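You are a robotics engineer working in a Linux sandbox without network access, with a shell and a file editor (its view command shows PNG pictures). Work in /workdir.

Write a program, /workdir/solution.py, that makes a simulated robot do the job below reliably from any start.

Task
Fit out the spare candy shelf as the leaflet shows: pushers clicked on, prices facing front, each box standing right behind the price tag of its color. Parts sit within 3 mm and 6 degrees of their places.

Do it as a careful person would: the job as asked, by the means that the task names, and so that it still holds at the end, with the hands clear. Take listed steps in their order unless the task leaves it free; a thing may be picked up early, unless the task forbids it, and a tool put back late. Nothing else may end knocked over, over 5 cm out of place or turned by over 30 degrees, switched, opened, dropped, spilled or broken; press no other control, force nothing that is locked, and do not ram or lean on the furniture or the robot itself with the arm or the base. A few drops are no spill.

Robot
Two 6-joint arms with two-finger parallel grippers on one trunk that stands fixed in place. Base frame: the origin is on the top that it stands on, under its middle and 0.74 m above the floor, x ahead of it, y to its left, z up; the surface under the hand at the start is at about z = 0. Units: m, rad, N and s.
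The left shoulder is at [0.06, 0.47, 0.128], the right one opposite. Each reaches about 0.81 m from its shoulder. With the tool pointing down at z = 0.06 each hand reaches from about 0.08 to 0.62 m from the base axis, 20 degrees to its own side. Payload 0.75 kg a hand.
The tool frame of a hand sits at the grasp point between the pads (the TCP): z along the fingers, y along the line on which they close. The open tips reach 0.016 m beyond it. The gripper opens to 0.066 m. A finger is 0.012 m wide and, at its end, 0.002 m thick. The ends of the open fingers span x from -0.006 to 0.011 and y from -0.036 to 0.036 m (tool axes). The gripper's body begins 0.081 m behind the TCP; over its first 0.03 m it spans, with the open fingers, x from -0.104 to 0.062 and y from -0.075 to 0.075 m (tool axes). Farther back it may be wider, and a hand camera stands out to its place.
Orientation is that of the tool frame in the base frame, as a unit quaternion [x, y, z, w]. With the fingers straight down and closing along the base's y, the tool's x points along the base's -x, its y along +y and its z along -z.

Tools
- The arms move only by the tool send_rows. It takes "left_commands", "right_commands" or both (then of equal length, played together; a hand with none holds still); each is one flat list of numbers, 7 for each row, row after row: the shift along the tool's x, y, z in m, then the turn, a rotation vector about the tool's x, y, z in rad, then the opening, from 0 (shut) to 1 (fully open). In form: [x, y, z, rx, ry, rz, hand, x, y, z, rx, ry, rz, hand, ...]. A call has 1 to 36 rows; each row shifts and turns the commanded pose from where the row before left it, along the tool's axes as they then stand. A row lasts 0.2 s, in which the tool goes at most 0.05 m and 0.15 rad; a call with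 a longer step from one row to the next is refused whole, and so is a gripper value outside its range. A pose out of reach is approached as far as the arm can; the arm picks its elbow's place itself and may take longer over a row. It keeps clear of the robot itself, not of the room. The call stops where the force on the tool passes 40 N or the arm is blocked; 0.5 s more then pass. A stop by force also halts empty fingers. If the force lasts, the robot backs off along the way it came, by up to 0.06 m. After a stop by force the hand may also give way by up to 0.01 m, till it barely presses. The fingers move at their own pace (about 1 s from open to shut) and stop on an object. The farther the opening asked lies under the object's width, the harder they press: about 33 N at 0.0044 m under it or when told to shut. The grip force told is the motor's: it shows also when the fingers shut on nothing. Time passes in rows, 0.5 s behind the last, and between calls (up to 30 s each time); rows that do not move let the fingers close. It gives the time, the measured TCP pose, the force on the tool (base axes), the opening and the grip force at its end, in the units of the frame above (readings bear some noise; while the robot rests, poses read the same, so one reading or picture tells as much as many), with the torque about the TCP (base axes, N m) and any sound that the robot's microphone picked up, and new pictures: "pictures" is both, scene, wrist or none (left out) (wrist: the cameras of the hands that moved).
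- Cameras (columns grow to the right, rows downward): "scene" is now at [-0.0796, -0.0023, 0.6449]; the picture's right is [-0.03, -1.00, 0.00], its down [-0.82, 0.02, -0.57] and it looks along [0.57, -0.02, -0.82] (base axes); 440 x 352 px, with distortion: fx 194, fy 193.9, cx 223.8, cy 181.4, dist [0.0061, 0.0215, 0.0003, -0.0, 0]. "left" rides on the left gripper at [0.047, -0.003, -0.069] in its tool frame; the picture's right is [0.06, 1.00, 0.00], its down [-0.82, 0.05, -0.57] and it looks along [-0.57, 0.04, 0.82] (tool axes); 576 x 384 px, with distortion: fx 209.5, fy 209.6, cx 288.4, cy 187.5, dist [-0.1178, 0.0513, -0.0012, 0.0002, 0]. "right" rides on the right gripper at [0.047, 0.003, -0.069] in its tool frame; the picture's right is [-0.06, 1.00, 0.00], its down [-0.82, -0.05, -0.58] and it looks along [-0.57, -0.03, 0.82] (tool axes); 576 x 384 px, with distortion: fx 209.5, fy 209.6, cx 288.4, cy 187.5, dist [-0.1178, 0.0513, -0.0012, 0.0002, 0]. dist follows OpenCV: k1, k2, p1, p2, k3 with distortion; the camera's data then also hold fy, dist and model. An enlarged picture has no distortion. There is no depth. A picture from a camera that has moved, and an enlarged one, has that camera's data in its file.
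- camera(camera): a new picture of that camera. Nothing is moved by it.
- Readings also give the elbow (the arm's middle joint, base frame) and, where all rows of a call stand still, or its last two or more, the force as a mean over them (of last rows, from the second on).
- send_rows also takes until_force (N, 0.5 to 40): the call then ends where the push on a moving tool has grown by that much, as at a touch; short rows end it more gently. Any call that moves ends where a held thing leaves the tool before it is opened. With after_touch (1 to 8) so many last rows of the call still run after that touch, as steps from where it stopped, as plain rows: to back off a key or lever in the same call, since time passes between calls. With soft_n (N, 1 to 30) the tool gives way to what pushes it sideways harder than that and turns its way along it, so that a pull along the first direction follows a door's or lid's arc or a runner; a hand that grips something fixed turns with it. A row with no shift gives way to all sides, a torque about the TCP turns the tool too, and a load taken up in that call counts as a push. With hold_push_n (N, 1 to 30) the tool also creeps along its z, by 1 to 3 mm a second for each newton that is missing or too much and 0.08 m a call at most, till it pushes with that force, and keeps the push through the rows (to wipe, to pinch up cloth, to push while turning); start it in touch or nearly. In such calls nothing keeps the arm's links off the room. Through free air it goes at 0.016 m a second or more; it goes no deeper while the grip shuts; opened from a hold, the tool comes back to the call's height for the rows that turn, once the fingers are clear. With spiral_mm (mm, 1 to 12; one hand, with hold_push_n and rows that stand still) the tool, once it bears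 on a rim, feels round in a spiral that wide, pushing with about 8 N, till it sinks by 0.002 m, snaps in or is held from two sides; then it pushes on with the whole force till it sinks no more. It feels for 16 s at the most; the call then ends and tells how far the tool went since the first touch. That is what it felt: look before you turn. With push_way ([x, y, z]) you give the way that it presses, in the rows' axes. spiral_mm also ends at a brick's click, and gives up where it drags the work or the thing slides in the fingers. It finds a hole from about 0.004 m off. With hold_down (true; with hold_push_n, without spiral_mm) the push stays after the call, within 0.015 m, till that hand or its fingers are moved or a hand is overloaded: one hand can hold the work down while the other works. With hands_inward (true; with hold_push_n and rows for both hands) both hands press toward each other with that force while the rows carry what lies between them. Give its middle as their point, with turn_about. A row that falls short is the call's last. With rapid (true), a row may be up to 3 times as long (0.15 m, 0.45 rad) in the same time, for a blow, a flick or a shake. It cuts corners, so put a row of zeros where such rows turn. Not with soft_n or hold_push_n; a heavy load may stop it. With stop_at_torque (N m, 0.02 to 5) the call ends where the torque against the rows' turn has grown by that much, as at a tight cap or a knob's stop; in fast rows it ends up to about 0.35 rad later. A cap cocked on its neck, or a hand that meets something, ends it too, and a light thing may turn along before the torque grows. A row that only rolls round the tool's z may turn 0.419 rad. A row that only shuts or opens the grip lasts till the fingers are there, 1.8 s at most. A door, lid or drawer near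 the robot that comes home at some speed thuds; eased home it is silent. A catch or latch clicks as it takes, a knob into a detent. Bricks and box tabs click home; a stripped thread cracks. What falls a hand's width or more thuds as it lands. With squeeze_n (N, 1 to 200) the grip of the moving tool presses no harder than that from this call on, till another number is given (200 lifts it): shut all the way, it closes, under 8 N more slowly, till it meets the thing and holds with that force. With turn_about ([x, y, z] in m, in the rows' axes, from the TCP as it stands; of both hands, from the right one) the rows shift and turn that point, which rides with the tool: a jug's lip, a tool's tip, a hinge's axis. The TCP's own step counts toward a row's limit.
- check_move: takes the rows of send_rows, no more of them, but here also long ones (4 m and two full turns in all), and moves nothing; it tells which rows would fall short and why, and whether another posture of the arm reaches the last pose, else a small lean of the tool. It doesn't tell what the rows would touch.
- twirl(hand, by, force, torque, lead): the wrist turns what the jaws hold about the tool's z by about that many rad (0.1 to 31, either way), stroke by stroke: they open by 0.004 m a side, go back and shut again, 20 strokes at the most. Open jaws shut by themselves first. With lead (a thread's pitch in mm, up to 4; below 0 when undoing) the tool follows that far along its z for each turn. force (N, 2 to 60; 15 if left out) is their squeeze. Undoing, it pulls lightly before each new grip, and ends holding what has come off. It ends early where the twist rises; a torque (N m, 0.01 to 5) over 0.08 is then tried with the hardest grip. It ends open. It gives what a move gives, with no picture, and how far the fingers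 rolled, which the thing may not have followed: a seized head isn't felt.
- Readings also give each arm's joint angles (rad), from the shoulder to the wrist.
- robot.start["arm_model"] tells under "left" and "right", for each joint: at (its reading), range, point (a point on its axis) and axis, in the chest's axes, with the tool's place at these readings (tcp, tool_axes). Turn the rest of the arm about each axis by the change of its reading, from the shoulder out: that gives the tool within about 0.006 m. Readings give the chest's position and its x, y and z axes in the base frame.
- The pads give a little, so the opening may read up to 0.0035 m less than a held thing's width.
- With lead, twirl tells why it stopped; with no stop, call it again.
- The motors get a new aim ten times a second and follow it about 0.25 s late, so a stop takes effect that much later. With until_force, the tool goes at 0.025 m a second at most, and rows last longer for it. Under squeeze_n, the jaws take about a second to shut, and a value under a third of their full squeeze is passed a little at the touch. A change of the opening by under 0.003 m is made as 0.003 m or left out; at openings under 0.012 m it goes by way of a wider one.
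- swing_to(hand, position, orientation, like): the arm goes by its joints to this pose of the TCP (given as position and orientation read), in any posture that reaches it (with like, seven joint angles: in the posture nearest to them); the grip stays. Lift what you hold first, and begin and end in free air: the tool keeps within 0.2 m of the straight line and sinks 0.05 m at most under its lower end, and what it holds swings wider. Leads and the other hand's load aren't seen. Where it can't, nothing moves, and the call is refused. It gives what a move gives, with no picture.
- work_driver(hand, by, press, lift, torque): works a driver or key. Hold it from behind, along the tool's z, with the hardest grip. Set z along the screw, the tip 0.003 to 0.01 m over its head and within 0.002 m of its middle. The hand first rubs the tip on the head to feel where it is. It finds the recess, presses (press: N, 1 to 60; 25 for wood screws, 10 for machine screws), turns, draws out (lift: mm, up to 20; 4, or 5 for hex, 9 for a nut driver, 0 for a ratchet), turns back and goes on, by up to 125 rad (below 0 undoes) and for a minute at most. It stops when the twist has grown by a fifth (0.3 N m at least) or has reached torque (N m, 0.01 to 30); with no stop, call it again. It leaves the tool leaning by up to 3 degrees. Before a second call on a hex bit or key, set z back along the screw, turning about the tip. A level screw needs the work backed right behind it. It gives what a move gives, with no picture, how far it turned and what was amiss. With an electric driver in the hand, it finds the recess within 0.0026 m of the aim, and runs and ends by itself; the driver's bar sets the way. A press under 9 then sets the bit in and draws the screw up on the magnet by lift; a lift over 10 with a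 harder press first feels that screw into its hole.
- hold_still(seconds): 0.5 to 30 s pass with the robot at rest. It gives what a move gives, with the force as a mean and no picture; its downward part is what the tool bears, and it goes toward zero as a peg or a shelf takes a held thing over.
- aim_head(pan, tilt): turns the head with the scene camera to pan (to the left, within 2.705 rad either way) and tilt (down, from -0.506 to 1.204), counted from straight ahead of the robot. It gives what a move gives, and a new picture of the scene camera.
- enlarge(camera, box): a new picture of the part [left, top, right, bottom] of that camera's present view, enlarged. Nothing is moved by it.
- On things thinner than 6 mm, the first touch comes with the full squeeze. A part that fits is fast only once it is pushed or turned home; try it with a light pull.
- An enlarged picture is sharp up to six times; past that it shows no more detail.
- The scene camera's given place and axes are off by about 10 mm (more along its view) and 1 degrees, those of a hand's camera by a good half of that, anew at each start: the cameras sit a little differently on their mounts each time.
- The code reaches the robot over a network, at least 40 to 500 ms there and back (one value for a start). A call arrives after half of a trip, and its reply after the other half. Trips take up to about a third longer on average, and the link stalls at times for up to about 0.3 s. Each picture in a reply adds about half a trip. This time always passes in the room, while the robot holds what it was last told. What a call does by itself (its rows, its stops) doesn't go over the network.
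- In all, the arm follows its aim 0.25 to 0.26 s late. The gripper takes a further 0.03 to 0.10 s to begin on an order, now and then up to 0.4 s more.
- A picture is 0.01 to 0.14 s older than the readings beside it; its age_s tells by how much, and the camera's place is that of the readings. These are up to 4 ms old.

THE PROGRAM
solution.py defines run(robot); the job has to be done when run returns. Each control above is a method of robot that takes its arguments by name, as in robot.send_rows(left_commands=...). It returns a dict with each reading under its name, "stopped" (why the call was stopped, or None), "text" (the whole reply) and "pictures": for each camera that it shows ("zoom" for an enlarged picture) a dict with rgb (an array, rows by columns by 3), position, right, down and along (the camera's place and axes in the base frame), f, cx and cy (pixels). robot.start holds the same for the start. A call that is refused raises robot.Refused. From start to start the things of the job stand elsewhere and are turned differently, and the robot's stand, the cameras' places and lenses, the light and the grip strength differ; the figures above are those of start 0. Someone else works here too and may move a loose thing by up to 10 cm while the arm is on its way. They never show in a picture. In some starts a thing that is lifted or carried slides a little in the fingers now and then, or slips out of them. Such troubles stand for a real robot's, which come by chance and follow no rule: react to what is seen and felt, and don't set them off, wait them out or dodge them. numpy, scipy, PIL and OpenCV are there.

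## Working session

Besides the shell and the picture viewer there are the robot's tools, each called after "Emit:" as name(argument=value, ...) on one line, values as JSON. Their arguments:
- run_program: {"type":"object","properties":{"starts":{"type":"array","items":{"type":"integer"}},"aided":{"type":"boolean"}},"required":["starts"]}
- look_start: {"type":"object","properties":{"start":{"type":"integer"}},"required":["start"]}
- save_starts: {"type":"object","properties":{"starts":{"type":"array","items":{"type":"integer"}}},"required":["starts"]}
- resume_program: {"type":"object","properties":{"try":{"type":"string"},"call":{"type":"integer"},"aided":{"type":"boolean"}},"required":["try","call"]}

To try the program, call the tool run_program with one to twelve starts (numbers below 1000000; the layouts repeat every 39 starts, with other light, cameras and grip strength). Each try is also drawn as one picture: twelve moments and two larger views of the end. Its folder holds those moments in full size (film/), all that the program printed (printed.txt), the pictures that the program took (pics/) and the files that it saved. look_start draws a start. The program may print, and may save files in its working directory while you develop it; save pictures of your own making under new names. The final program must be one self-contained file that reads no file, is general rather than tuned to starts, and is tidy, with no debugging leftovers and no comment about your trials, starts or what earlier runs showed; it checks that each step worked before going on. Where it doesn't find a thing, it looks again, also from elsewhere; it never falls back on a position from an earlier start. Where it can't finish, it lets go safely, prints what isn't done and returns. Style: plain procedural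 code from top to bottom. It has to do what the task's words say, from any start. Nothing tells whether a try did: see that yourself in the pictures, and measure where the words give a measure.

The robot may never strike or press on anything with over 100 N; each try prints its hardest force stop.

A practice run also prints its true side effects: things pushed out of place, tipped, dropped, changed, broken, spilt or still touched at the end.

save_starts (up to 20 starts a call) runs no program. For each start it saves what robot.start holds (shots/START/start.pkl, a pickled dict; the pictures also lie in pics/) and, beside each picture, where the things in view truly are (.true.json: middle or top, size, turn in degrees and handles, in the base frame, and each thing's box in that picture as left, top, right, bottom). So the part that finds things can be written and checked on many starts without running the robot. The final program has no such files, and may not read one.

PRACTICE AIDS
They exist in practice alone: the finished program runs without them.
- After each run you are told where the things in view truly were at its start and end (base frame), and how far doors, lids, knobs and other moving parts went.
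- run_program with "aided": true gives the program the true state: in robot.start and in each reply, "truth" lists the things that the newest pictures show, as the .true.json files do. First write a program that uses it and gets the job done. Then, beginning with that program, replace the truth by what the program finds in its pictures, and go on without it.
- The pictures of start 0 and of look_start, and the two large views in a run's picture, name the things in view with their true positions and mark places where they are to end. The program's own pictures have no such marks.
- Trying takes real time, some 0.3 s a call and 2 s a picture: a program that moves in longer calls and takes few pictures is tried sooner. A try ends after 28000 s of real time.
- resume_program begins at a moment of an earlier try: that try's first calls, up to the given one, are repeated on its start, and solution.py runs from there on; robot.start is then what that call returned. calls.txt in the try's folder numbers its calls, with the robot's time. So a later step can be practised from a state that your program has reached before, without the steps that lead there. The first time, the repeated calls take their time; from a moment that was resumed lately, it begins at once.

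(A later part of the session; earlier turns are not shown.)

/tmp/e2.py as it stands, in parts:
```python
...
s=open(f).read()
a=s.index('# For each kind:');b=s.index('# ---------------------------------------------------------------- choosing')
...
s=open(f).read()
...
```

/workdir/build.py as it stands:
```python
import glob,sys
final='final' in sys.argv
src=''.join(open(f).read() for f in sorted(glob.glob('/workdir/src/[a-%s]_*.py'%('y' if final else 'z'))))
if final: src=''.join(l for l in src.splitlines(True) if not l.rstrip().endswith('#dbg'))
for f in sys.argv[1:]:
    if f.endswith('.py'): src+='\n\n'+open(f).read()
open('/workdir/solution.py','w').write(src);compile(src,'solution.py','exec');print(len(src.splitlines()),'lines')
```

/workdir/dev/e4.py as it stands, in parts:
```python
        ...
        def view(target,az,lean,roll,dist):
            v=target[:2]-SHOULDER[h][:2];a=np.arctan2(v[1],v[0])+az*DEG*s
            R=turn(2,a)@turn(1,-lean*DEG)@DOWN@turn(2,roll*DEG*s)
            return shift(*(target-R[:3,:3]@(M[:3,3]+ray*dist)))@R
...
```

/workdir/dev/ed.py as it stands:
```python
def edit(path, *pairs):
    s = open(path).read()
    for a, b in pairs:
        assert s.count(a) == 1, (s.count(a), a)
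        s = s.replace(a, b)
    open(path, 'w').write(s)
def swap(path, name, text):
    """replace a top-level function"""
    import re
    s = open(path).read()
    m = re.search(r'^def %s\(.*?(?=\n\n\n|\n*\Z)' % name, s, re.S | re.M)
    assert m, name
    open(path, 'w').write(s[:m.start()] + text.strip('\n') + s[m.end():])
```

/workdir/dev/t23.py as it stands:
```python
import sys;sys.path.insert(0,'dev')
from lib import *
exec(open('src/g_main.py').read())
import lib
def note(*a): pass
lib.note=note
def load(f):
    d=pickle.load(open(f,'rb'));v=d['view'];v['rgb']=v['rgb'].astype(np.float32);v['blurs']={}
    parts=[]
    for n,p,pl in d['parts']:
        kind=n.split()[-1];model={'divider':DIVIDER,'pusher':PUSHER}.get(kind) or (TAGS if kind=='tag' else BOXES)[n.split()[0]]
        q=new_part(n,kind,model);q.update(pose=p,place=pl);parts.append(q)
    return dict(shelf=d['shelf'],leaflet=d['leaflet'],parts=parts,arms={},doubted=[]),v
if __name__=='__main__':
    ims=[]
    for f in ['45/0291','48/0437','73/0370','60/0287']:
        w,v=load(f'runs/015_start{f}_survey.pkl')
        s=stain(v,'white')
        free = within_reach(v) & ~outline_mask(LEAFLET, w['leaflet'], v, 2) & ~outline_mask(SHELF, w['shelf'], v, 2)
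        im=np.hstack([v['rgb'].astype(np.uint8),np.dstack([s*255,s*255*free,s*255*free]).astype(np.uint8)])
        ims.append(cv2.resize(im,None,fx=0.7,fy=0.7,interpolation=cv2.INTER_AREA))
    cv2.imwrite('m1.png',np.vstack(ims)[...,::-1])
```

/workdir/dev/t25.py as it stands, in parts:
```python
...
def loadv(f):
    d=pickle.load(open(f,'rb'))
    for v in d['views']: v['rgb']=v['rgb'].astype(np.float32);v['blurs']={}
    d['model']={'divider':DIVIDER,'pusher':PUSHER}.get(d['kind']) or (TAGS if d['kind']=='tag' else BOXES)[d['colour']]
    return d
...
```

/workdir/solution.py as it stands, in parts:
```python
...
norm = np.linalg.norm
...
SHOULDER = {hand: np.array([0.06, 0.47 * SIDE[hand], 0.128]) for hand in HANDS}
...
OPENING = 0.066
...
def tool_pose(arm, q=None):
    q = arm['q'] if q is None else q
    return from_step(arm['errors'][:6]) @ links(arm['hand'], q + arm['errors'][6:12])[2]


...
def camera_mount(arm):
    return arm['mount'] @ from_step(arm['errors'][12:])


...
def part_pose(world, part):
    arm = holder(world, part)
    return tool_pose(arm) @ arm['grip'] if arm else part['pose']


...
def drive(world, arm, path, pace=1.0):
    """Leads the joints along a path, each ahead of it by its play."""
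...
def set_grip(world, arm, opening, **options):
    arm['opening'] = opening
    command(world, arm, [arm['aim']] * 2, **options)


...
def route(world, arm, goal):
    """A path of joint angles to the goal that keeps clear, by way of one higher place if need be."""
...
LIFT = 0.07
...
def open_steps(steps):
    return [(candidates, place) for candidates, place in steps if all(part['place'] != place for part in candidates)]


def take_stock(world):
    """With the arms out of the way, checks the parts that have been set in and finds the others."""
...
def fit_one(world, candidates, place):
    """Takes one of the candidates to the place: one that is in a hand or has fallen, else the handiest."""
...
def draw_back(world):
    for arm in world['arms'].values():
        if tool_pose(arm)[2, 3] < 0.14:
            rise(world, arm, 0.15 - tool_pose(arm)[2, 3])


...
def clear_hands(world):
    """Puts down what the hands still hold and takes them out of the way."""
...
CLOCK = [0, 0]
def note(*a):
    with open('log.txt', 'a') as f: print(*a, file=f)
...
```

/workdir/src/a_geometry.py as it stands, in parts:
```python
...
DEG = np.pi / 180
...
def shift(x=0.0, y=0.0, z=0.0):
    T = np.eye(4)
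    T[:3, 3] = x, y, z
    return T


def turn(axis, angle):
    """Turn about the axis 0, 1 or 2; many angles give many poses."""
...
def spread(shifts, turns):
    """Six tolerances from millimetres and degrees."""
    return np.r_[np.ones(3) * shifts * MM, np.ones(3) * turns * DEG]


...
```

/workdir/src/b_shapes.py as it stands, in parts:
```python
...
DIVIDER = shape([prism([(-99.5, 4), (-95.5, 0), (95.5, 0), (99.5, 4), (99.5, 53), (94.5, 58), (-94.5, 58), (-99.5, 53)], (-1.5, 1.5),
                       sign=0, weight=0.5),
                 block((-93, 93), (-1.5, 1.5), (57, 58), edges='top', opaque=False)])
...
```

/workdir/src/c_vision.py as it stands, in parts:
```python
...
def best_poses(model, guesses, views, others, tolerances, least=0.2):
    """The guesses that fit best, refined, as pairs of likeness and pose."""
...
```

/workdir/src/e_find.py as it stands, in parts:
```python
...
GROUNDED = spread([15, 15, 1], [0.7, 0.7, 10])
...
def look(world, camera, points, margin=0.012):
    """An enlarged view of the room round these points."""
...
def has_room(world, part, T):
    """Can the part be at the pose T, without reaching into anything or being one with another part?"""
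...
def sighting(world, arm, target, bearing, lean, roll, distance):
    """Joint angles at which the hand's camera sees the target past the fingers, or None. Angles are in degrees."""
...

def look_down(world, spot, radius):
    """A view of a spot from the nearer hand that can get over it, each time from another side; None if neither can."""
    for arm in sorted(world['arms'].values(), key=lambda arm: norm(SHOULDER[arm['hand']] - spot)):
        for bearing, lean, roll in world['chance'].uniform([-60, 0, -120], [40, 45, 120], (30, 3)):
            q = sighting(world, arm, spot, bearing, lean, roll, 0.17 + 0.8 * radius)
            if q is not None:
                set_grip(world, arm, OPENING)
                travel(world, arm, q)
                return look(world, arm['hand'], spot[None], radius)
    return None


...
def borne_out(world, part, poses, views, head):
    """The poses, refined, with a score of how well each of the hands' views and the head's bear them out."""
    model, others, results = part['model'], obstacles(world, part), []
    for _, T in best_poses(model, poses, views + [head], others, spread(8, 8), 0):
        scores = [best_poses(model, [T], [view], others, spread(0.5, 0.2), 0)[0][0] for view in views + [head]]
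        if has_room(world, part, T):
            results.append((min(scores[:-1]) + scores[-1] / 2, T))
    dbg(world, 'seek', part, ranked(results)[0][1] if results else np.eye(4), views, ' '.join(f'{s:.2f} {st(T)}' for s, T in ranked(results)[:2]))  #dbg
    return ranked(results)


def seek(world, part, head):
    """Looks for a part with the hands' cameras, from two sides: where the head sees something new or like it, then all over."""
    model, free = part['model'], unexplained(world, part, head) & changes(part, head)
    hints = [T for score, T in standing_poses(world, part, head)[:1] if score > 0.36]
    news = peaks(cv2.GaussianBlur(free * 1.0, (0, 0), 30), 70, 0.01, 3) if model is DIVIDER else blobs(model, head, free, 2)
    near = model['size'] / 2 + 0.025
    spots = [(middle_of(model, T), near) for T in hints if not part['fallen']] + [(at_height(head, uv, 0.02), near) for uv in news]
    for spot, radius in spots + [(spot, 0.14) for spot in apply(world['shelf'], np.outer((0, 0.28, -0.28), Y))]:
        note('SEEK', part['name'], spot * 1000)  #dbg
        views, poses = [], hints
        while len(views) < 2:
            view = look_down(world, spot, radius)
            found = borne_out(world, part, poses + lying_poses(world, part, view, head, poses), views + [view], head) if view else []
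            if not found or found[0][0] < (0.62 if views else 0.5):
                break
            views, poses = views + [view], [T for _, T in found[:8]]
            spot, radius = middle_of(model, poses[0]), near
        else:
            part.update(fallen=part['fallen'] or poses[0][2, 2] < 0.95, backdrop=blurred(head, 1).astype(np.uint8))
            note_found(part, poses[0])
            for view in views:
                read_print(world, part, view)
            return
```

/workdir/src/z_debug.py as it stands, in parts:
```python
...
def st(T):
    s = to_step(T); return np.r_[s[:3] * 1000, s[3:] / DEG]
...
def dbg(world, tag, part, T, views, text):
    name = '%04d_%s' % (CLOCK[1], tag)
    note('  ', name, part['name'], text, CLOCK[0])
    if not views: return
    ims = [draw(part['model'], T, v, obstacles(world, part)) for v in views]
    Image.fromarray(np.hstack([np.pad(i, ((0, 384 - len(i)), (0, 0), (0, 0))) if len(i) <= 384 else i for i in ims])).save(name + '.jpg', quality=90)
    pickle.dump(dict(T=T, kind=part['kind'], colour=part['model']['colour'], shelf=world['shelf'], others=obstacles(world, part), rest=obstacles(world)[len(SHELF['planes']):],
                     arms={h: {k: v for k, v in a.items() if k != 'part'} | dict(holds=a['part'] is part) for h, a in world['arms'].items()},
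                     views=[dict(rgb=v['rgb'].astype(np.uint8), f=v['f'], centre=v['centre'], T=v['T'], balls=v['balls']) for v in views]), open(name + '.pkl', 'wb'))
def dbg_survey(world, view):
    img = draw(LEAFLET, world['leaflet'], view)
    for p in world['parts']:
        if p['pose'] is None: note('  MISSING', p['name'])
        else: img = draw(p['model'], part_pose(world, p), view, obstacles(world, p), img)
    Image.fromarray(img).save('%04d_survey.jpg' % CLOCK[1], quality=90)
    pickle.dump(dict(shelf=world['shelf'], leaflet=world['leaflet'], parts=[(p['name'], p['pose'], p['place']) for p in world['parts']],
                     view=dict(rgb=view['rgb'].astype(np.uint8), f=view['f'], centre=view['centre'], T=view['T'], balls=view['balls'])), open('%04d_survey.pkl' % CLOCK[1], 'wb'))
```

```bash
cd /workdir && du -sh runs/* | sort -h | tail -3; for d in runs/00* runs/01[0-4]*; do first=$(ls $d/*_survey.pkl 2>/dev/null | head -1); find $d -name "*.pkl" ! -path "$first" -delete; done; du -sh runs; cat > dev/t40.py <<'E'
from t25 import *
for f in ('018_start2/0072','018_start2/0099','018_start2/0127'):
    d=loadv(f'runs/{f}_seek.pkl')
    for y in (0.3656,0.375,0.385):
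        T=shift(0.3377,y,0.004)@turn(2,-11*DEG)
        for tol in (GROUNDED,spread(8,8),spread(25,20)):
            for vs in (d['views'][:1],d['views']):
                r=best_poses(DIVIDER,[T],vs,d['others'],tol,0)[0]
                print('    ',len(vs),'%.2f'%r[0],st(r[1]),['%.2f'%best_poses(DIVIDER,[r[1]],[v],d['others'],spread(.5,.2),0)[0][0] for v in d['views']])
        print()
    print('chosen',['%.2f'%best_poses(DIVIDER,[d['T']],[v],d['others'],spread(.5,.2),0)[0][0] for v in d['views']])
E
python3 dev/t40.py
```

```text
356M	runs/014_start0
445M	runs/014_start5
501M	runs/014_start7
3.1G	runs
     1 0.69 [337.87 366.59   3.59  -0.13   0.18 -11.31] ['0.69', '0.69']
     2 0.71 [337.53 366.87   1.76  -0.52  -0.77 -11.68] ['0.68', '0.73']
     1 0.70 [338.09 366.45   3.77  -0.07   1.08 -11.05] ['0.70', '0.67']
     2 0.71 [337.53 366.88   1.7   -0.53  -0.79 -11.69] ['0.68', '0.73']
     1 0.70 [338.08 366.46   3.7   -0.08   1.03 -11.06] ['0.70', '0.67']
     2 0.71 [337.53 366.88   1.7   -0.53  -0.79 -11.69] ['0.68', '0.73']

     1 0.15 [338.47 375.65   3.74   0.24  -0.03 -11.42] ['0.15', '0.02']
     2 0.10 [339.83 374.48   5.13  -0.15  -0.22 -11.47] ['0.15', '0.05']
     1 0.26 [336.1  380.33  16.28   8.45  -2.23 -11.74] ['0.26', '0.04']
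     2 0.10 [338.71 371.57   2.38  -4.11   1.64 -10.9 ] ['0.15', '0.04']
     1 0.18 [336.47 370.19   1.9   -5.53   7.95  -8.38] ['0.18', '0.05']
     2 0.10 [338.68 371.57   2.37  -4.11   1.72 -10.87] ['0.15', '0.04']

     1 0.19 [334.16 384.19   4.36   0.2   -0.04 -11.42] ['0.19', '0.01']
     2 0.09 [337.65 383.54   4.21   0.09   0.   -11.4 ] ['0.17', '0.02']
     1 0.24 [340.66 387.07  -9.26   4.2   -1.19 -11.62] ['0.24', '0.01']
     2 0.12 [334.62 385.32   0.52   5.02   2.12 -10.63] ['0.24', '0.01']
     1 0.25 [339.83 388.76 -14.33   3.84  -2.04 -11.88] ['0.25', '0.01']
     2 0.13 [340.58 387.26  -9.84   4.14  -1.46 -11.7 ] ['0.24', '0.01']

chosen ['0.73', '0.72']
     1 0.17 [340.68 369.54   2.59   0.24   0.21 -11.05] ['0.18', '0.14']
     2 0.16 [340.8  369.77   2.37   0.33  -0.1  -11.14] ['0.18', '0.14']
     1 0.23 [341.66 372.74   1.69   3.07  -1.32 -11.48] ['0.23', '0.18']
     2 0.20 [341.64 372.78   1.69   3.04  -1.29 -11.45] ['0.22', '0.18']
     1 0.23 [341.66 372.74   1.68   3.07  -1.34 -11.48] ['0.23', '0.18']
     2 0.20 [341.64 372.77   1.7    3.04  -1.3  -11.45] ['0.23', '0.18']

     1 0.54 [337.72 372.94   4.     0.21   0.46 -10.96] ['0.54', '0.55']
     2 0.56 [337.47 373.23   4.16   0.56   0.72 -10.8 ] ['0.55', '0.56']
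     1 0.74 [340.74 377.03   4.04   4.74  -0.25 -11.07] ['0.74', '0.71']
     2 0.72 [340.74 377.15   3.44   4.58  -0.4  -11.13] ['0.73', '0.71']
     1 0.73 [340.74 377.04   3.98   4.73  -0.25 -11.07] ['0.74', '0.71']
     2 0.72 [340.74 377.15   3.46   4.58  -0.39 -11.12] ['0.73', '0.71']

     1 0.09 [336.12 384.16   3.46  -0.06   0.37 -11.12] ['0.09', '0.10']
     2 0.07 [333.99 382.29   3.94  -0.85   0.62 -10.09] ['0.08', '0.11']
     1 0.15 [338.74 381.48  -0.73  -3.76   3.97  -9.53] ['0.15', '0.16']
     2 0.11 [339.84 382.76  -3.21  -3.68   0.41 -11.21] ['0.14', '0.12']
     1 0.15 [338.56 381.31  -0.35  -3.75   4.33  -9.35] ['0.15', '0.17']
     2 0.11 [339.56 383.58  -5.22  -4.04  -2.25 -12.39] ['0.13', '0.12']

chosen ['0.82', '0.79']
     1 0.09 [344.65 364.05   4.03   0.1    0.06 -14.09] ['0.09', '0.05']
     2 0.09 [328.65 367.27   6.69   0.54  -0.13 -10.85] ['0.03', '0.14']
     1 0.11 [337.12 369.28   6.05   4.51   4.85 -13.04] ['0.11', '0.09']
     2 0.16 [340.63 367.13  13.95   0.74  -0.12 -11.44] ['0.13', '0.20']
     1 0.14 [337.78 372.6    6.49   8.37   8.22 -12.69] ['0.14', '0.06']
     2 0.16 [341.14 367.    13.84   0.75  -0.02 -11.46] ['0.12', '0.20']

     1 0.55 [355.88 376.46   4.21   0.14   0.08 -11.45] ['0.55', '0.61']
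     2 0.59 [349.6  377.7    4.07   0.05  -0.15 -11.51] ['0.56', '0.61']
     1 0.61 [338.97 377.92  10.47   0.59   6.27  -9.68] ['0.61', '0.13']
     2 0.42 [342.06 373.01   2.64  -5.87  -2.63 -10.84] ['0.23', '0.62']
     1 0.60 [347.04 377.71   9.14   1.5    5.14 -10.03] ['0.60', '0.19']
     2 0.58 [346.65 373.9    4.23  -4.26   0.08 -11.46] ['0.53', '0.64']

     1 0.64 [334.41 380.85   4.35   0.23   0.12 -11.38] ['0.64', '0.63']
     2 0.73 [342.61 384.01   4.25   4.79  -0.66 -11.51] ['0.72', '0.74']
     1 0.70 [338.61 383.58   9.99   5.18  -0.77 -11.5 ] ['0.70', '0.70']
     2 0.74 [342.52 384.12   4.26   4.9   -0.62 -11.51] ['0.72', '0.74']
     1 0.68 [337.45 383.26  12.42   5.29  -1.01 -11.55] ['0.68', '0.02']
     2 0.74 [342.53 384.12   4.26   4.9   -0.63 -11.51] ['0.72', '0.74']

chosen ['0.71', '0.74']
```

```bash
cd /workdir && grep -l "slipped out" runs/*/log.txt; for s in 018_start2 018_start21 017_start27; do echo == $s; grep -n -B4 -A16 "slipped out" runs/$s/log.txt | grep -v _stock | cut -c1-220; done; grep -h "slipped out" runs/*/log.txt
```

```text
runs/014_start7/log.txt
runs/017_start27/log.txt
runs/018_start2/log.txt
runs/018_start21/log.txt
== 018_start2
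424-   0690_take green box like 0.87 moved [-1.5  0.4  0.9  0.1 -0.  -0.2] 1036.4
425-   0692_take green box like 0.87 moved [-0.  -0.1  0.2  0.   0.   0. ] 1038.7
426-   closed 0.0244 [-0.   0.4  0.1 -0.1  0.2 -0.4]
427-  !! call 696 1047.0 stopped in row 8 (right hand): the held thing left the tool; the commanded pose is now the measured one {'stopped in row 8 (right hand)': 'the held thing left the tool; the commanded pose is now 
428:TROUBLE the right arm stopped: the green box slipped out [1047.0, 696] 
429-    shelf 0.79 [-0. -0. -0.]
436-  MISSING green box
437-SEEK green box [ 346.6 -335.4   20. ]
438-   0708_seek green box 0.92 [ 316.5 -341.5    3.2    0.1   -0.3  157.1] 0.92 [ 316.5 -341.5    3.2    0.1   -0.3  157.1] 1057.3
439-   0711_seek green box 0.91 [ 316.2 -341.1    4.    -0.1   -0.5  156.8] 0.91 [ 316.2 -341.1    4.    -0.1   -0.5  156.8] 1071.0
440-   read green box [16.2  4.6 64.7] [ 0.5 60.5 56.3] [1. 1. 1. 1.]
441-PLAN green box 2.3 [('right', 45)] 1071.0
442-   0714_take green box like 0.87 moved [ 0.1 -0.4 -0.7 -0.3  0.1  0.3] 1089.5
443-   0717_take green box like 0.87 moved [-0.2 -0.2 -0.1 -0.   0.  -0. ] 1093.3
444-   closed 0.0246 [ 0.2  1.2  1.  -0.3  0.2 -0. ]
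== 018_start21
399-   0639_take green box like 0.94 moved [-1.2 -0.6  0.6  0.   0.2  0.4] 1081.7
400-   0641_take green box like 0.93 moved [ 0.1  0.1 -0.  -0.  -0.  -0. ] 1084.4
401-   closed 0.0251 [1.7 0.5 0.8 0.4 0.1 0.4]
402-  !! call 645 1093.7 stopped in row 9 (right hand): the held thing left the tool; the commanded pose is now the measured one {'stopped in row 9 (right hand)': 'the held thing left the tool; the commanded pose is now 
403:TROUBLE the right arm stopped: the green box slipped out [1093.7, 645] 
404-    shelf 0.72 [-0.  0.  0.]
411-  MISSING green box
412-SEEK green box [ 410.8 -342.4   20. ]
413-   0657_seek green box 1.00 [ 439.4 -333.8    2.9    0.2    0.1   94.6] 1.00 [ 439.4 -333.8    2.9    0.2    0.1   94.6] 1108.2
414-   0660_seek green box 0.97 [ 439.2 -333.4    3.9   -0.     0.    93.8] 0.97 [ 439.2 -333.4    3.9   -0.     0.    93.8] 1121.5
415-PLAN green box 2.6 [('right', 47)] 1121.5
416-   0663_take green box like 0.93 moved [-0.5  0.1 -0.7 -0.1  0.1  1. ] 1139.7
417-   0665_take green box like 0.93 moved [0.2 0.2 0.1 0.1 0.  0. ] 1142.5
418-   closed 0.0247 [ 1.6 -0.3  1.8  0.4 -0.   0.2]
419-   0672_grip green box like 0.58 moved [ 0.  -0.6 -1.3 -0.5 -0.2  0.2] 1157.6
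== 017_start27
403-   0625_take green box like 0.86 moved [-1.4  0.9  1.1  0.1 -0.   0.3] 918.4
404-   0627_take green box like 0.85 moved [-0.1  0.2 -0.2  0.   0.   0. ] 920.8
405-   closed 0.0248 [ 0.7  0.9  0.8 -0.  -0.1  0.7]
406-  !! call 630 927.7 stopped in row 9 (right hand): the held thing left the tool; the commanded pose is now the measured one {'stopped in row 9 (right hand)': 'the held thing left the tool; the commanded pose is now t
407:TROUBLE the right arm stopped: the green box slipped out [927.7, 630] 
408-    shelf 0.76 [-0. -0. -0.]
415-  MISSING green box
416-SEEK green box [ 430.1 -446.3   20. ]
417-   0642_seek green box [(np.float64(1.13), array([ 414.9, -393.8,    3.5,   -0.7,   -0.2,  154.5])), (np.float64(1.13), array([ 414.9, -393.8,    3.4,   -0.8,   -0.2,  154.5])), (np.float64(1.13), array([ 414.7, -393
418-PLAN green box 2.2 [('right', 44)] 939.9
419-   0645_take green box like 0.87 moved [ 0.5  1.  -0.5  0.3 -0.1 -0. ] 958.2
420-   0647_take green box like 0.85 moved [ 0.  -0.2 -0.2 -0.  -0.1  0. ] 960.6
421-   closed 0.0246 [ 0.2 -0.4 -0.5 -0.   0.2  0.4]
422-   0654_grip green box like 0.58 moved [-0.   0.9 -1.2 -0.5 -0.3 -0.1] 977.0
423-   read green box [ 8.9 70.2 53.8] [1. 1. 1. 1.]
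TROUBLE the left arm stopped: the divider slipped out [500.8, 363]
TROUBLE the right arm stopped: the green box slipped out [927.7, 630] 
TROUBLE the right arm stopped: the green box slipped out [1047.0, 696] 
TROUBLE the right arm stopped: the green box slipped out [1093.7, 645] 
```

```bash
cd /workdir && python3 - <<'E'
exec(open('dev/ed.py').read())
swap('src/e_find.py','look_down','''
def look_down(world, spot, radius, views):
    """A view of a spot from the nearer hand that can get over it, far from where these views were taken; None if neither can."""
    for arm in sorted(world['arms'].values(), key=lambda arm: norm(SHOULDER[arm['hand']] - spot)):
        sights = world['chance'].uniform([-80, 0, -120], [60, 45, 120], (30, 3))
        choices = [q for q in (sighting(world, arm, spot, *sight, 0.17 + 0.8 * radius) for sight in sights) if q is not None]
        if choices:
            eyes = (tool_pose(arm, np.array(choices)) @ camera_mount(arm))[:, :3, 3]
            set_grip(world, arm, OPENING)
            travel(world, arm, choices[np.argmax(sum(norm(eyes - view['T'][:3, 3], axis=1) for view in views))])
            return look(world, arm['hand'], spot[None], radius)
    return None
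''')
edit('src/e_find.py',("view = look_down(world, spot, radius)","view = look_down(world, spot, radius, views)"),
('''    """The poses, refined, with a score of how well each of the hands' views and the head's bear them out."""''',
'''    """The poses, refined, with a score of how well the hands' views and the head's bear them out. A tilted one needs more proof."""'''),
("""        if has_room(world, part, T):
            results.append((min(scores[:-1]) + scores[-1] / 2, T))
""","""        tilted = all(rest[2, :3] @ T[2, :3] < np.cos(10 * DEG) for rest in model['rests'])
        if has_room(world, part, T):
            results.append((min(scores[:-1]) + scores[-1] / 2 - 0.13 * tilted, T))
"""))
E
cat > dev/drop.py <<'E'
DROPS = {}
_rise, _travel, _hover, _run = rise, travel, hover, run
def drop_now(world, arm, why):
    note('DROP', arm['part']['name'], why, st(part_pose(world, arm['part'])), CLOCK)
    print('DROP', arm['part']['name'], why)
    DROPS.pop(arm['part']['kind'])
    set_grip(world, arm, min(arm['width'] + 0.008, OPENING))
    set_grip(world, arm, 0)
def due(world, arm, why):
    p = arm['part']
    if not p or p['kind'] not in DROPS: return False
    n, w = DROPS[p['kind']]
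    return w == why and sum(1 for o in world['parts'] if o['kind'] == p['kind'] and o['place']) >= n
def rise(world, arm, height):
    if height == LIFT and due(world, arm, 'A'):
        _rise(world, arm, 0.022); drop_now(world, arm, 'A')
    _rise(world, arm, height)
    if height == LIFT and due(world, arm, 'B'): drop_now(world, arm, 'B')
def travel(world, arm, goal):
    if due(world, arm, 'C'):
        path = route(world, arm, goal)
        if path:
            drive(world, arm, path[:2], 0.7); drop_now(world, arm, 'C')
    _travel(world, arm, goal)
def hover(world, arm, place, aside):
    if due(world, arm, 'D'): drop_now(world, arm, 'D')
    _hover(world, arm, place, aside)
def work(world, steps):
    tries = {place: 0 for _, place in steps}
    todo = lambda: [s for s in open_steps(steps) if tries[s[1]] < 6]
    while True:
        try:
            draw_back(world)
            if not any(arm['part'] for arm in world['arms'].values()):
                take_stock(world)
            if not todo(): return
            fit_one(world, *todo()[0])
        except world['troubles'] as trouble:
            note('TROUBLE', trouble, CLOCK, '' if isinstance(trouble, RuntimeError) else __import__('traceback').format_exc())
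        if not todo():
            if not open_steps(steps): take_stock(world)
            return
        step = todo()[0]
        tries[step[1]] += 1
        if tries[step[1]] == 6:
            note('TROUBLE GIVEUP'); print('GIVEUP', step[0][0]['name'])
            clear_hands(world)
            world['parts'] = [p for p in world['parts'] if p['pose'] is not None]
def run(robot):
    rng = np.random.default_rng(int(abs(sum(robot.start['left_position']) + robot.start['right_position'][1]) * 1e4) + SEED)
    for kind in KIND_SETS[rng.integers(len(KIND_SETS))]:
        DROPS[kind] = rng.integers(2 if kind == 'divider' else 3), WHEN[rng.integers(len(WHEN))]
    _run(robot)
SEED = 0
KIND_SETS = [('divider', 'tag', 'box'), ('pusher', 'tag', 'box')]
WHEN = 'AABBCCD'
E
python3 build.py dev/drop.py; cp solution.py /tmp/drop_build.py
```

```text
1936 lines
```

```bash
cd /workdir && python3 - <<'E'
exec(open('dev/ed.py').read())
edit('src/z_debug.py',("    pickle.dump(dict(T=T, kind","    if tag == 'seek' or part['fallen'] or tag == 'done': pickle.dump(dict(T=T, kind"),
("    pickle.dump(dict(shelf=world['shelf'], leaflet","    if CLOCK[1] < 80 or any(p['pose'] is None for p in world['parts']): pickle.dump(dict(arms={h: {k: v for k, v in a.items() if k != 'part'} for h, a in world['arms'].items()}, backdrop=next((p['backdrop'] for p in world['parts'] if p['pose'] is None), None), shelf=world['shelf'], leaflet"))
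E
find runs/015* runs/016* runs/017* runs/018* -name "*take.pkl" -delete; find runs/015* runs/016* -name "*grip.pkl" -delete; du -sh runs; python3 build.py dev/drop.py
```

```text
2.0G	runs
1936 lines
```

Emit:
run_program(starts=[2,10,15,16,19,23,26,37])

```text
start 2: the program ran to its end; ended at 1626 s after 917 calls; force stops 0; side effects: none; picture: runs/019_start2/film.png
truly, at the start (base frame, m): lane divider middle [0.34, 0.362, 0.033], turned -101.0 degrees; lane divider middle [0.329, 0.309, 0.033], turned -101.0 degrees; red price tag middle [0.346, -0.253, 0.023], turned -108.0 degrees; raisin box middle [0.246, -0.319, 0.05], turned 176.0 degrees; green price tag middle [0.179, -0.199, 0.023], turned -108.0 degrees; mint box middle [0.314, -0.353, 0.05], turned -108.0 degrees; yellow price tag middle [0.263, -0.226, 0.023], turned -108.0 degrees; fruit chew box middle [0.147, -0.299, 0.05], turned -108.0 degrees; lane pusher middle [0.225, 0.248, 0.036], turned -101.0 degrees; lane pusher middle [0.311, 0.231, 0.036], turned -101.0 degrees; lane pusher middle [0.375, 0.235, 0.022], turned -125.0 degrees; divider tray middle [0.324, 0.284, 0.009], turned -101.0 degrees; spare candy shelf middle [0.293, 0.005, 0.03], turned -101.0 degrees; candy shelf leaflet middle [0.582, 0.253, 0.133], turned -101.0 degrees; candy tray middle [0.246, -0.278, 0.007], turned -108.0 degrees
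truly, at the end (base frame, m): lane divider middle [0.295, 0.046, 0.034], turned 79.0 degrees; lane divider middle [0.279, -0.033, 0.034], turned 79.0 degrees; red price tag middle [0.198, 0.107, 0.027], turned -102.0 degrees; raisin box middle [0.22, 0.103, 0.051], turned -101.0 degrees; green price tag middle [0.181, 0.028, 0.027], turned -101.0 degrees; mint box middle [0.202, 0.025, 0.051], turned -101.0 degrees; yellow price tag middle [0.166, -0.051, 0.027], turned -101.0 degrees; fruit chew box middle [0.186, -0.056, 0.051], turned -102.0 degrees; lane pusher middle [0.319, 0.086, 0.039], turned -123.0 degrees; lane pusher middle [0.36, 0.074, 0.041], turned -102.0 degrees; lane pusher middle [0.344, -0.005, 0.041], turned -101.0 degrees; candy tray middle [0.245, -0.278, 0.007], turned -108.0 degrees; divider tray middle [0.324, 0.284, 0.009], turned -101.0 degrees
DROP pusher C
GIVEUP pusher
DROP yellow price tag B
DROP red box D
Not done: pusher

start 10: the program ran to its end; ended at 2248 s after 1763 calls; force stops 0; side effects: none; picture: runs/019_start10/film.png
truly, at the start (base frame, m): lane divider middle [0.371, 0.302, 0.033], turned -94.0 degrees; lane divider middle [0.367, 0.247, 0.033], turned -94.0 degrees; red price tag middle [0.479, -0.304, 0.023], turned -86.0 degrees; raisin box middle [0.399, -0.415, 0.05], turned -86.0 degrees; green price tag middle [0.303, -0.317, 0.023], turned -86.0 degrees; mint box middle [0.487, -0.408, 0.05], turned -86.0 degrees; yellow price tag middle [0.391, -0.31, 0.023], turned -86.0 degrees; fruit chew box middle [0.311, -0.421, 0.05], turned -86.0 degrees; lane pusher middle [0.272, 0.173, 0.036], turned -94.0 degrees; lane pusher middle [0.36, 0.167, 0.036], turned -94.0 degrees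; lane pusher middle [0.448, 0.161, 0.036], turned -94.0 degrees; divider tray middle [0.366, 0.222, 0.009], turned -94.0 degrees; spare candy shelf middle [0.382, -0.039, 0.03], turned -90.0 degrees; candy shelf leaflet middle [0.619, 0.26, 0.133], turned -90.0 degrees; candy tray middle [0.395, -0.365, 0.007], turned -86.0 degrees
truly, at the end (base frame, m): lane divider middle [0.379, -0.027, 0.034], turned 96.0 degrees; lane divider middle [0.387, -0.108, 0.034], turned -83.0 degrees; red price tag middle [0.301, 0.0, 0.006], turned -93.0 degrees; raisin box middle [0.288, 0.003, 0.054], turned -84.0 degrees; green price tag middle [0.276, -0.08, 0.027], turned -83.0 degrees; mint box middle [0.484, -0.423, 0.035], turned 105.0 degrees; yellow price tag middle [0.286, -0.16, 0.027], turned -83.0 degrees; fruit chew box middle [0.306, -0.158, 0.051], turned -84.0 degrees; lane pusher middle [0.45, -0.142, 0.041], turned -83.0 degrees; lane pusher middle [0.441, -0.061, 0.041], turned -83.0 degrees; lane pusher middle [0.432, 0.019, 0.041], turned -83.0 degrees; candy tray middle [0.395, -0.369, 0.007], turned -86.0 degrees; divider tray middle [0.366, 0.225, 0.009], turned -93.0 degrees
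DROP divider A
DROP red price tag D
GIVEUP red price tag
DROP green box A
GIVEUP green box
GIVEUP red box
Not done: red price tag, red box, green box

start 15: the program ran to its end; ended at 2471 s after 1374 calls; force stops 0; side effects: none; picture: runs/019_start15/film.png
truly, at the start (base frame, m): lane divider middle [0.285, 0.388, 0.033], turned -82.0 degrees; lane divider middle [0.293, 0.334, 0.033], turned -82.0 degrees; red price tag middle [0.423, -0.199, 0.023], turned -70.0 degrees; raisin box middle [0.376, -0.328, 0.05], turned -70.0 degrees; green price tag middle [0.257, -0.259, 0.023], turned -70.0 degrees; mint box middle [0.459, -0.298, 0.05], turned -70.0 degrees; yellow price tag middle [0.34, -0.229, 0.023], turned -70.0 degrees; fruit chew box middle [0.301, -0.365, 0.05], turned -38.0 degrees; lane pusher middle [0.206, 0.227, 0.022], turned -9.0 degrees; lane pusher middle [0.292, 0.243, 0.022], turned 141.0 degrees; lane pusher middle [0.381, 0.255, 0.022], turned 172.0 degrees; divider tray middle [0.296, 0.309, 0.009], turned -82.0 degrees; spare candy shelf middle [0.328, 0.029, 0.03], turned -88.0 degrees; candy shelf leaflet middle [0.551, 0.338, 0.133], turned -88.0 degrees; candy tray middle [0.359, -0.281, 0.007], turned -70.0 degrees
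truly, at the end (base frame, m): lane divider middle [0.323, -0.011, 0.034], turned 92.0 degrees; lane divider middle [0.32, 0.07, 0.034], turned 92.0 degrees; red price tag middle [0.212, 0.106, 0.027], turned -87.0 degrees; raisin box middle [0.234, 0.108, 0.051], turned 93.0 degrees; green price tag middle [0.215, 0.026, 0.027], turned -88.0 degrees; mint box middle [0.236, 0.026, 0.051], turned -88.0 degrees; yellow price tag middle [0.245, -0.066, 0.007], turned 91.0 degrees; fruit chew box middle [0.239, -0.056, 0.054], turned 93.0 degrees; lane pusher middle [0.383, -0.05, 0.041], turned -88.0 degrees; lane pusher middle [0.38, 0.031, 0.041], turned -88.0 degrees; lane pusher middle [0.377, 0.112, 0.041], turned -87.0 degrees; divider tray middle [0.296, 0.308, 0.009], turned -82.0 degrees; candy tray middle [0.359, -0.281, 0.007], turned -70.0 degrees; candy shelf leaflet middle [0.551, 0.338, 0.133], turned -88.0 degrees
DROP pusher A
DROP yellow price tag C
GIVEUP yellow price tag
DROP red box D
Not done: yellow price tag

start 16: the program ran to its end; ended at 2120 s after 1327 calls; force stops 0; side effects: none; picture: runs/019_start16/film.png
truly, at the start (base frame, m): lane divider middle [0.374, 0.306, 0.033], turned -91.0 degrees; lane divider middle [0.373, 0.251, 0.033], turned -91.0 degrees; red price tag middle [0.511, -0.33, 0.023], turned -102.0 degrees; raisin box middle [0.402, -0.413, 0.05], turned -102.0 degrees; green price tag middle [0.339, -0.292, 0.023], turned -102.0 degrees; mint box middle [0.498, -0.451, 0.05], turned -30.0 degrees; yellow price tag middle [0.425, -0.311, 0.023], turned -102.0 degrees; fruit chew box middle [0.316, -0.395, 0.05], turned -102.0 degrees; lane pusher middle [0.281, 0.173, 0.036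], turned -91.0 degrees; lane pusher middle [0.355, 0.189, 0.022], turned 140.0 degrees; lane pusher middle [0.457, 0.169, 0.036], turned -91.0 degrees; spare candy shelf middle [0.376, -0.059, 0.03], turned -91.0 degrees; candy tray middle [0.413, -0.365, 0.007], turned -102.0 degrees; divider tray middle [0.372, 0.226, 0.009], turned -91.0 degrees; candy shelf leaflet middle [0.617, 0.236, 0.133], turned -91.0 degrees
truly, at the end (base frame, m): lane divider middle [0.372, -0.015, 0.034], turned 88.0 degrees; lane divider middle [0.369, -0.096, 0.034], turned -92.0 degrees; red price tag middle [0.267, 0.028, 0.027], turned -92.0 degrees; raisin box middle [0.289, 0.029, 0.051], turned 88.0 degrees; green price tag middle [0.262, -0.052, 0.027], turned -92.0 degrees; mint box middle [0.314, -0.129, 0.027], turned 88.0 degrees; yellow price tag middle [0.26, -0.133, 0.027], turned -92.0 degrees; fruit chew box middle [0.151, 0.094, 0.013], turned 72.0 degrees; lane pusher middle [0.429, -0.058, 0.041], turned -93.0 degrees; lane pusher middle [0.426, -0.139, 0.041], turned -92.0 degrees; lane pusher middle [0.432, 0.023, 0.041], turned -92.0 degrees; candy tray middle [0.413, -0.365, 0.007], turned -102.0 degrees; divider tray middle [0.372, 0.227, 0.009], turned -91.0 degrees
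DROP pusher C
DROP red price tag D
DROP green box C
GIVEUP green box
GIVEUP yellow box
Not done: green box, yellow box

start 19: the program ran to its end; ended at 1972 s after 958 calls; force stops 0; side effects: none; picture: runs/019_start19/film.png
truly, at the start (base frame, m): lane divider middle [0.31, 0.317, 0.033], turned -100.0 degrees; lane divider middle [0.301, 0.263, 0.033], turned -100.0 degrees; red price tag middle [0.409, -0.295, 0.023], turned -90.0 degrees; raisin box middle [0.328, -0.422, 0.05], turned -36.0 degrees; green price tag middle [0.233, -0.294, 0.023], turned -90.0 degrees; mint box middle [0.408, -0.4, 0.05], turned -90.0 degrees; yellow price tag middle [0.321, -0.294, 0.023], turned -90.0 degrees; fruit chew box middle [0.232, -0.399, 0.05], turned -90.0 degrees; lane pusher middle [0.199, 0.199, 0.036], turned -100.0 degrees; lane pusher middle [0.292, 0.169, 0.022], turned 180.0 degrees; lane pusher middle [0.372, 0.17, 0.036], turned -100.0 degrees; spare candy shelf middle [0.32, -0.033, 0.03], turned -91.0 degrees; divider tray middle [0.297, 0.238, 0.009], turned -100.0 degrees; candy shelf leaflet middle [0.559, 0.263, 0.133], turned -91.0 degrees; candy tray middle [0.321, -0.349, 0.007], turned -90.0 degrees
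truly, at the end (base frame, m): lane divider middle [0.315, -0.076, 0.034], turned 89.0 degrees; lane divider middle [0.316, 0.005, 0.034], turned 89.0 degrees; red price tag middle [0.21, 0.048, 0.027], turned -91.0 degrees; raisin box middle [0.352, -0.377, 0.017], turned -28.0 degrees; green price tag middle [0.208, -0.034, 0.027], turned -91.0 degrees; mint box middle [0.229, -0.034, 0.051], turned 89.0 degrees; yellow price tag middle [0.208, -0.116, 0.027], turned -91.0 degrees; fruit chew box middle [0.228, -0.116, 0.051], turned -91.0 degrees; lane pusher middle [0.374, -0.036, 0.041], turned -91.0 degrees; lane pusher middle [0.373, -0.117, 0.041], turned -90.0 degrees; lane pusher middle [0.375, 0.045, 0.041], turned -92.0 degrees; candy tray middle [0.321, -0.349, 0.007], turned -90.0 degrees; divider tray middle [0.297, 0.239, 0.009], turned -99.0 degrees
DROP divider B
DROP red price tag B
DROP red box B
GIVEUP red box
Not done: red box

start 23: the program ran to its end; ended at 1889 s after 1096 calls; force stops 0; side effects: none; picture: runs/019_start23/film.png
truly, at the start (base frame, m): lane divider middle [0.261, 0.322, 0.033], turned -82.0 degrees; lane divider middle [0.269, 0.267, 0.033], turned -82.0 degrees; red price tag middle [0.462, -0.311, 0.023], turned -90.0 degrees; raisin box middle [0.375, -0.431, 0.05], turned -45.0 degrees; green price tag middle [0.286, -0.31, 0.023], turned -90.0 degrees; mint box middle [0.482, -0.428, 0.05], turned -54.0 degrees; yellow price tag middle [0.374, -0.31, 0.023], turned -90.0 degrees; fruit chew box middle [0.286, -0.415, 0.05], turned -90.0 degrees; lane pusher middle [0.192, 0.175, 0.036], turned -82.0 degrees; lane pusher middle [0.279, 0.188, 0.036], turned -82.0 degrees; lane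 pusher middle [0.366, 0.2, 0.036], turned -82.0 degrees; candy tray middle [0.374, -0.365, 0.007], turned -90.0 degrees; spare candy shelf middle [0.328, -0.053, 0.03], turned -85.0 degrees; divider tray middle [0.273, 0.242, 0.009], turned -82.0 degrees; candy shelf leaflet middle [0.537, 0.266, 0.133], turned -85.0 degrees
truly, at the end (base frame, m): lane divider middle [0.327, -0.093, 0.034], turned -85.0 degrees; lane divider middle [0.32, -0.012, 0.034], turned 95.0 degrees; red price tag middle [0.209, 0.019, 0.027], turned -85.0 degrees; raisin box middle [0.23, 0.019, 0.051], turned 95.0 degrees; green price tag middle [0.217, -0.061, 0.027], turned -84.0 degrees; mint box middle [0.237, -0.059, 0.051], turned -85.0 degrees; yellow price tag middle [0.222, -0.142, 0.027], turned -85.0 degrees; fruit chew box middle [0.244, -0.14, 0.051], turned 96.0 degrees; lane pusher middle [0.388, -0.128, 0.041], turned -85.0 degrees; lane pusher middle [0.381, -0.047, 0.041], turned -86.0 degrees; lane pusher middle [0.374, 0.033, 0.041], turned -86.0 degrees; candy tray middle [0.373, -0.365, 0.007], turned -90.0 degrees; divider tray middle [0.273, 0.242, 0.009], turned -82.0 degrees; candy shelf leaflet middle [0.537, 0.266, 0.133], turned -85.0 degrees
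DROP pusher C
DROP yellow price tag A
DROP yellow box C
The shelf is fitted out.

start 26: the program ran to its end; ended at 1286 s after 822 calls; force stops 0; side effects: none; picture: runs/019_start26/film.png
truly, at the start (base frame, m): lane divider middle [0.273, 0.373, 0.033], turned -79.0 degrees; lane divider middle [0.284, 0.319, 0.033], turned -79.0 degrees; red price tag middle [0.5, -0.23, 0.023], turned -94.0 degrees; raisin box middle [0.406, -0.329, 0.05], turned -94.0 degrees; green price tag middle [0.325, -0.219, 0.023], turned -94.0 degrees; mint box middle [0.494, -0.335, 0.05], turned -94.0 degrees; yellow price tag middle [0.412, -0.225, 0.023], turned -94.0 degrees; fruit chew box middle [0.332, -0.344, 0.05], turned 113.0 degrees; lane pusher middle [0.211, 0.223, 0.036], turned -79.0 degrees; lane pusher middle [0.296, 0.264, 0.022], turned -4.0 degrees; lane pusher middle [0.384, 0.257, 0.036], turned -79.0 degrees; spare candy shelf middle [0.368, -0.004, 0.03], turned -81.0 degrees; divider tray middle [0.289, 0.294, 0.009], turned -79.0 degrees; candy shelf leaflet middle [0.552, 0.32, 0.133], turned -81.0 degrees; candy tray middle [0.409, -0.279, 0.007], turned -94.0 degrees
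truly, at the end (base frame, m): lane divider middle [0.355, 0.035, 0.034], turned 99.0 degrees; lane divider middle [0.367, -0.045, 0.034], turned 99.0 degrees; red price tag middle [0.244, 0.059, 0.027], turned -81.0 degrees; raisin box middle [0.264, 0.061, 0.051], turned 98.0 degrees; green price tag middle [0.256, -0.021, 0.027], turned -81.0 degrees; mint box middle [0.277, -0.019, 0.051], turned -81.0 degrees; yellow price tag middle [0.268, -0.101, 0.027], turned -81.0 degrees; fruit chew box middle [0.289, -0.098, 0.051], turned 99.0 degrees; lane pusher middle [0.407, 0.084, 0.041], turned -82.0 degrees; lane pusher middle [0.431, -0.076, 0.041], turned -81.0 degrees; lane pusher middle [0.419, 0.004, 0.041], turned -81.0 degrees; divider tray middle [0.289, 0.294, 0.009], turned -79.0 degrees; candy tray middle [0.407, -0.28, 0.007], turned -93.0 degrees; candy shelf leaflet middle [0.552, 0.32, 0.133], turned -81.0 degrees
DROP pusher B
DROP green price tag C
DROP yellow box A
The shelf is fitted out.

start 37: the program ran to its end; ended at 1310 s after 886 calls; force stops 0; side effects: none; picture: runs/019_start37/film.png
truly, at the start (base frame, m): lane divider middle [0.353, 0.364, 0.033], turned -81.0 degrees; lane divider middle [0.361, 0.309, 0.033], turned -81.0 degrees; red price tag middle [0.492, -0.301, 0.023], turned -97.0 degrees; raisin box middle [0.392, -0.395, 0.05], turned -97.0 degrees; green price tag middle [0.317, -0.281, 0.023], turned -97.0 degrees; mint box middle [0.48, -0.405, 0.05], turned -97.0 degrees; yellow price tag middle [0.404, -0.291, 0.023], turned -97.0 degrees; fruit chew box middle [0.305, -0.385, 0.05], turned -97.0 degrees; lane pusher middle [0.285, 0.217, 0.036], turned -81.0 degrees; lane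 pusher middle [0.372, 0.23, 0.036], turned -81.0 degrees; lane pusher middle [0.459, 0.243, 0.036], turned -81.0 degrees; spare candy shelf middle [0.379, -0.028, 0.03], turned -93.0 degrees; candy tray middle [0.398, -0.346, 0.007], turned -97.0 degrees; divider tray middle [0.365, 0.284, 0.009], turned -81.0 degrees; candy shelf leaflet middle [0.63, 0.26, 0.133], turned -93.0 degrees
truly, at the end (base frame, m): lane divider middle [0.371, -0.067, 0.034], turned 87.0 degrees; lane divider middle [0.375, 0.014, 0.034], turned 87.0 degrees; red price tag middle [0.271, 0.06, 0.027], turned -92.0 degrees; raisin box middle [0.292, 0.059, 0.051], turned -93.0 degrees; green price tag middle [0.266, -0.022, 0.027], turned -93.0 degrees; mint box middle [0.287, -0.022, 0.051], turned 87.0 degrees; yellow price tag middle [0.261, -0.102, 0.027], turned -93.0 degrees; fruit chew box middle [0.283, -0.103, 0.051], turned -94.0 degrees; lane pusher middle [0.427, -0.111, 0.041], turned -92.0 degrees; lane pusher middle [0.431, -0.03, 0.041], turned -93.0 degrees; lane pusher middle [0.436, 0.051, 0.041], turned -94.0 degrees; candy tray middle [0.398, -0.346, 0.007], turned -96.0 degrees; divider tray middle [0.365, 0.284, 0.009], turned -81.0 degrees
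DROP pusher B
DROP yellow price tag D
DROP green box D
The shelf is fitted out.
```

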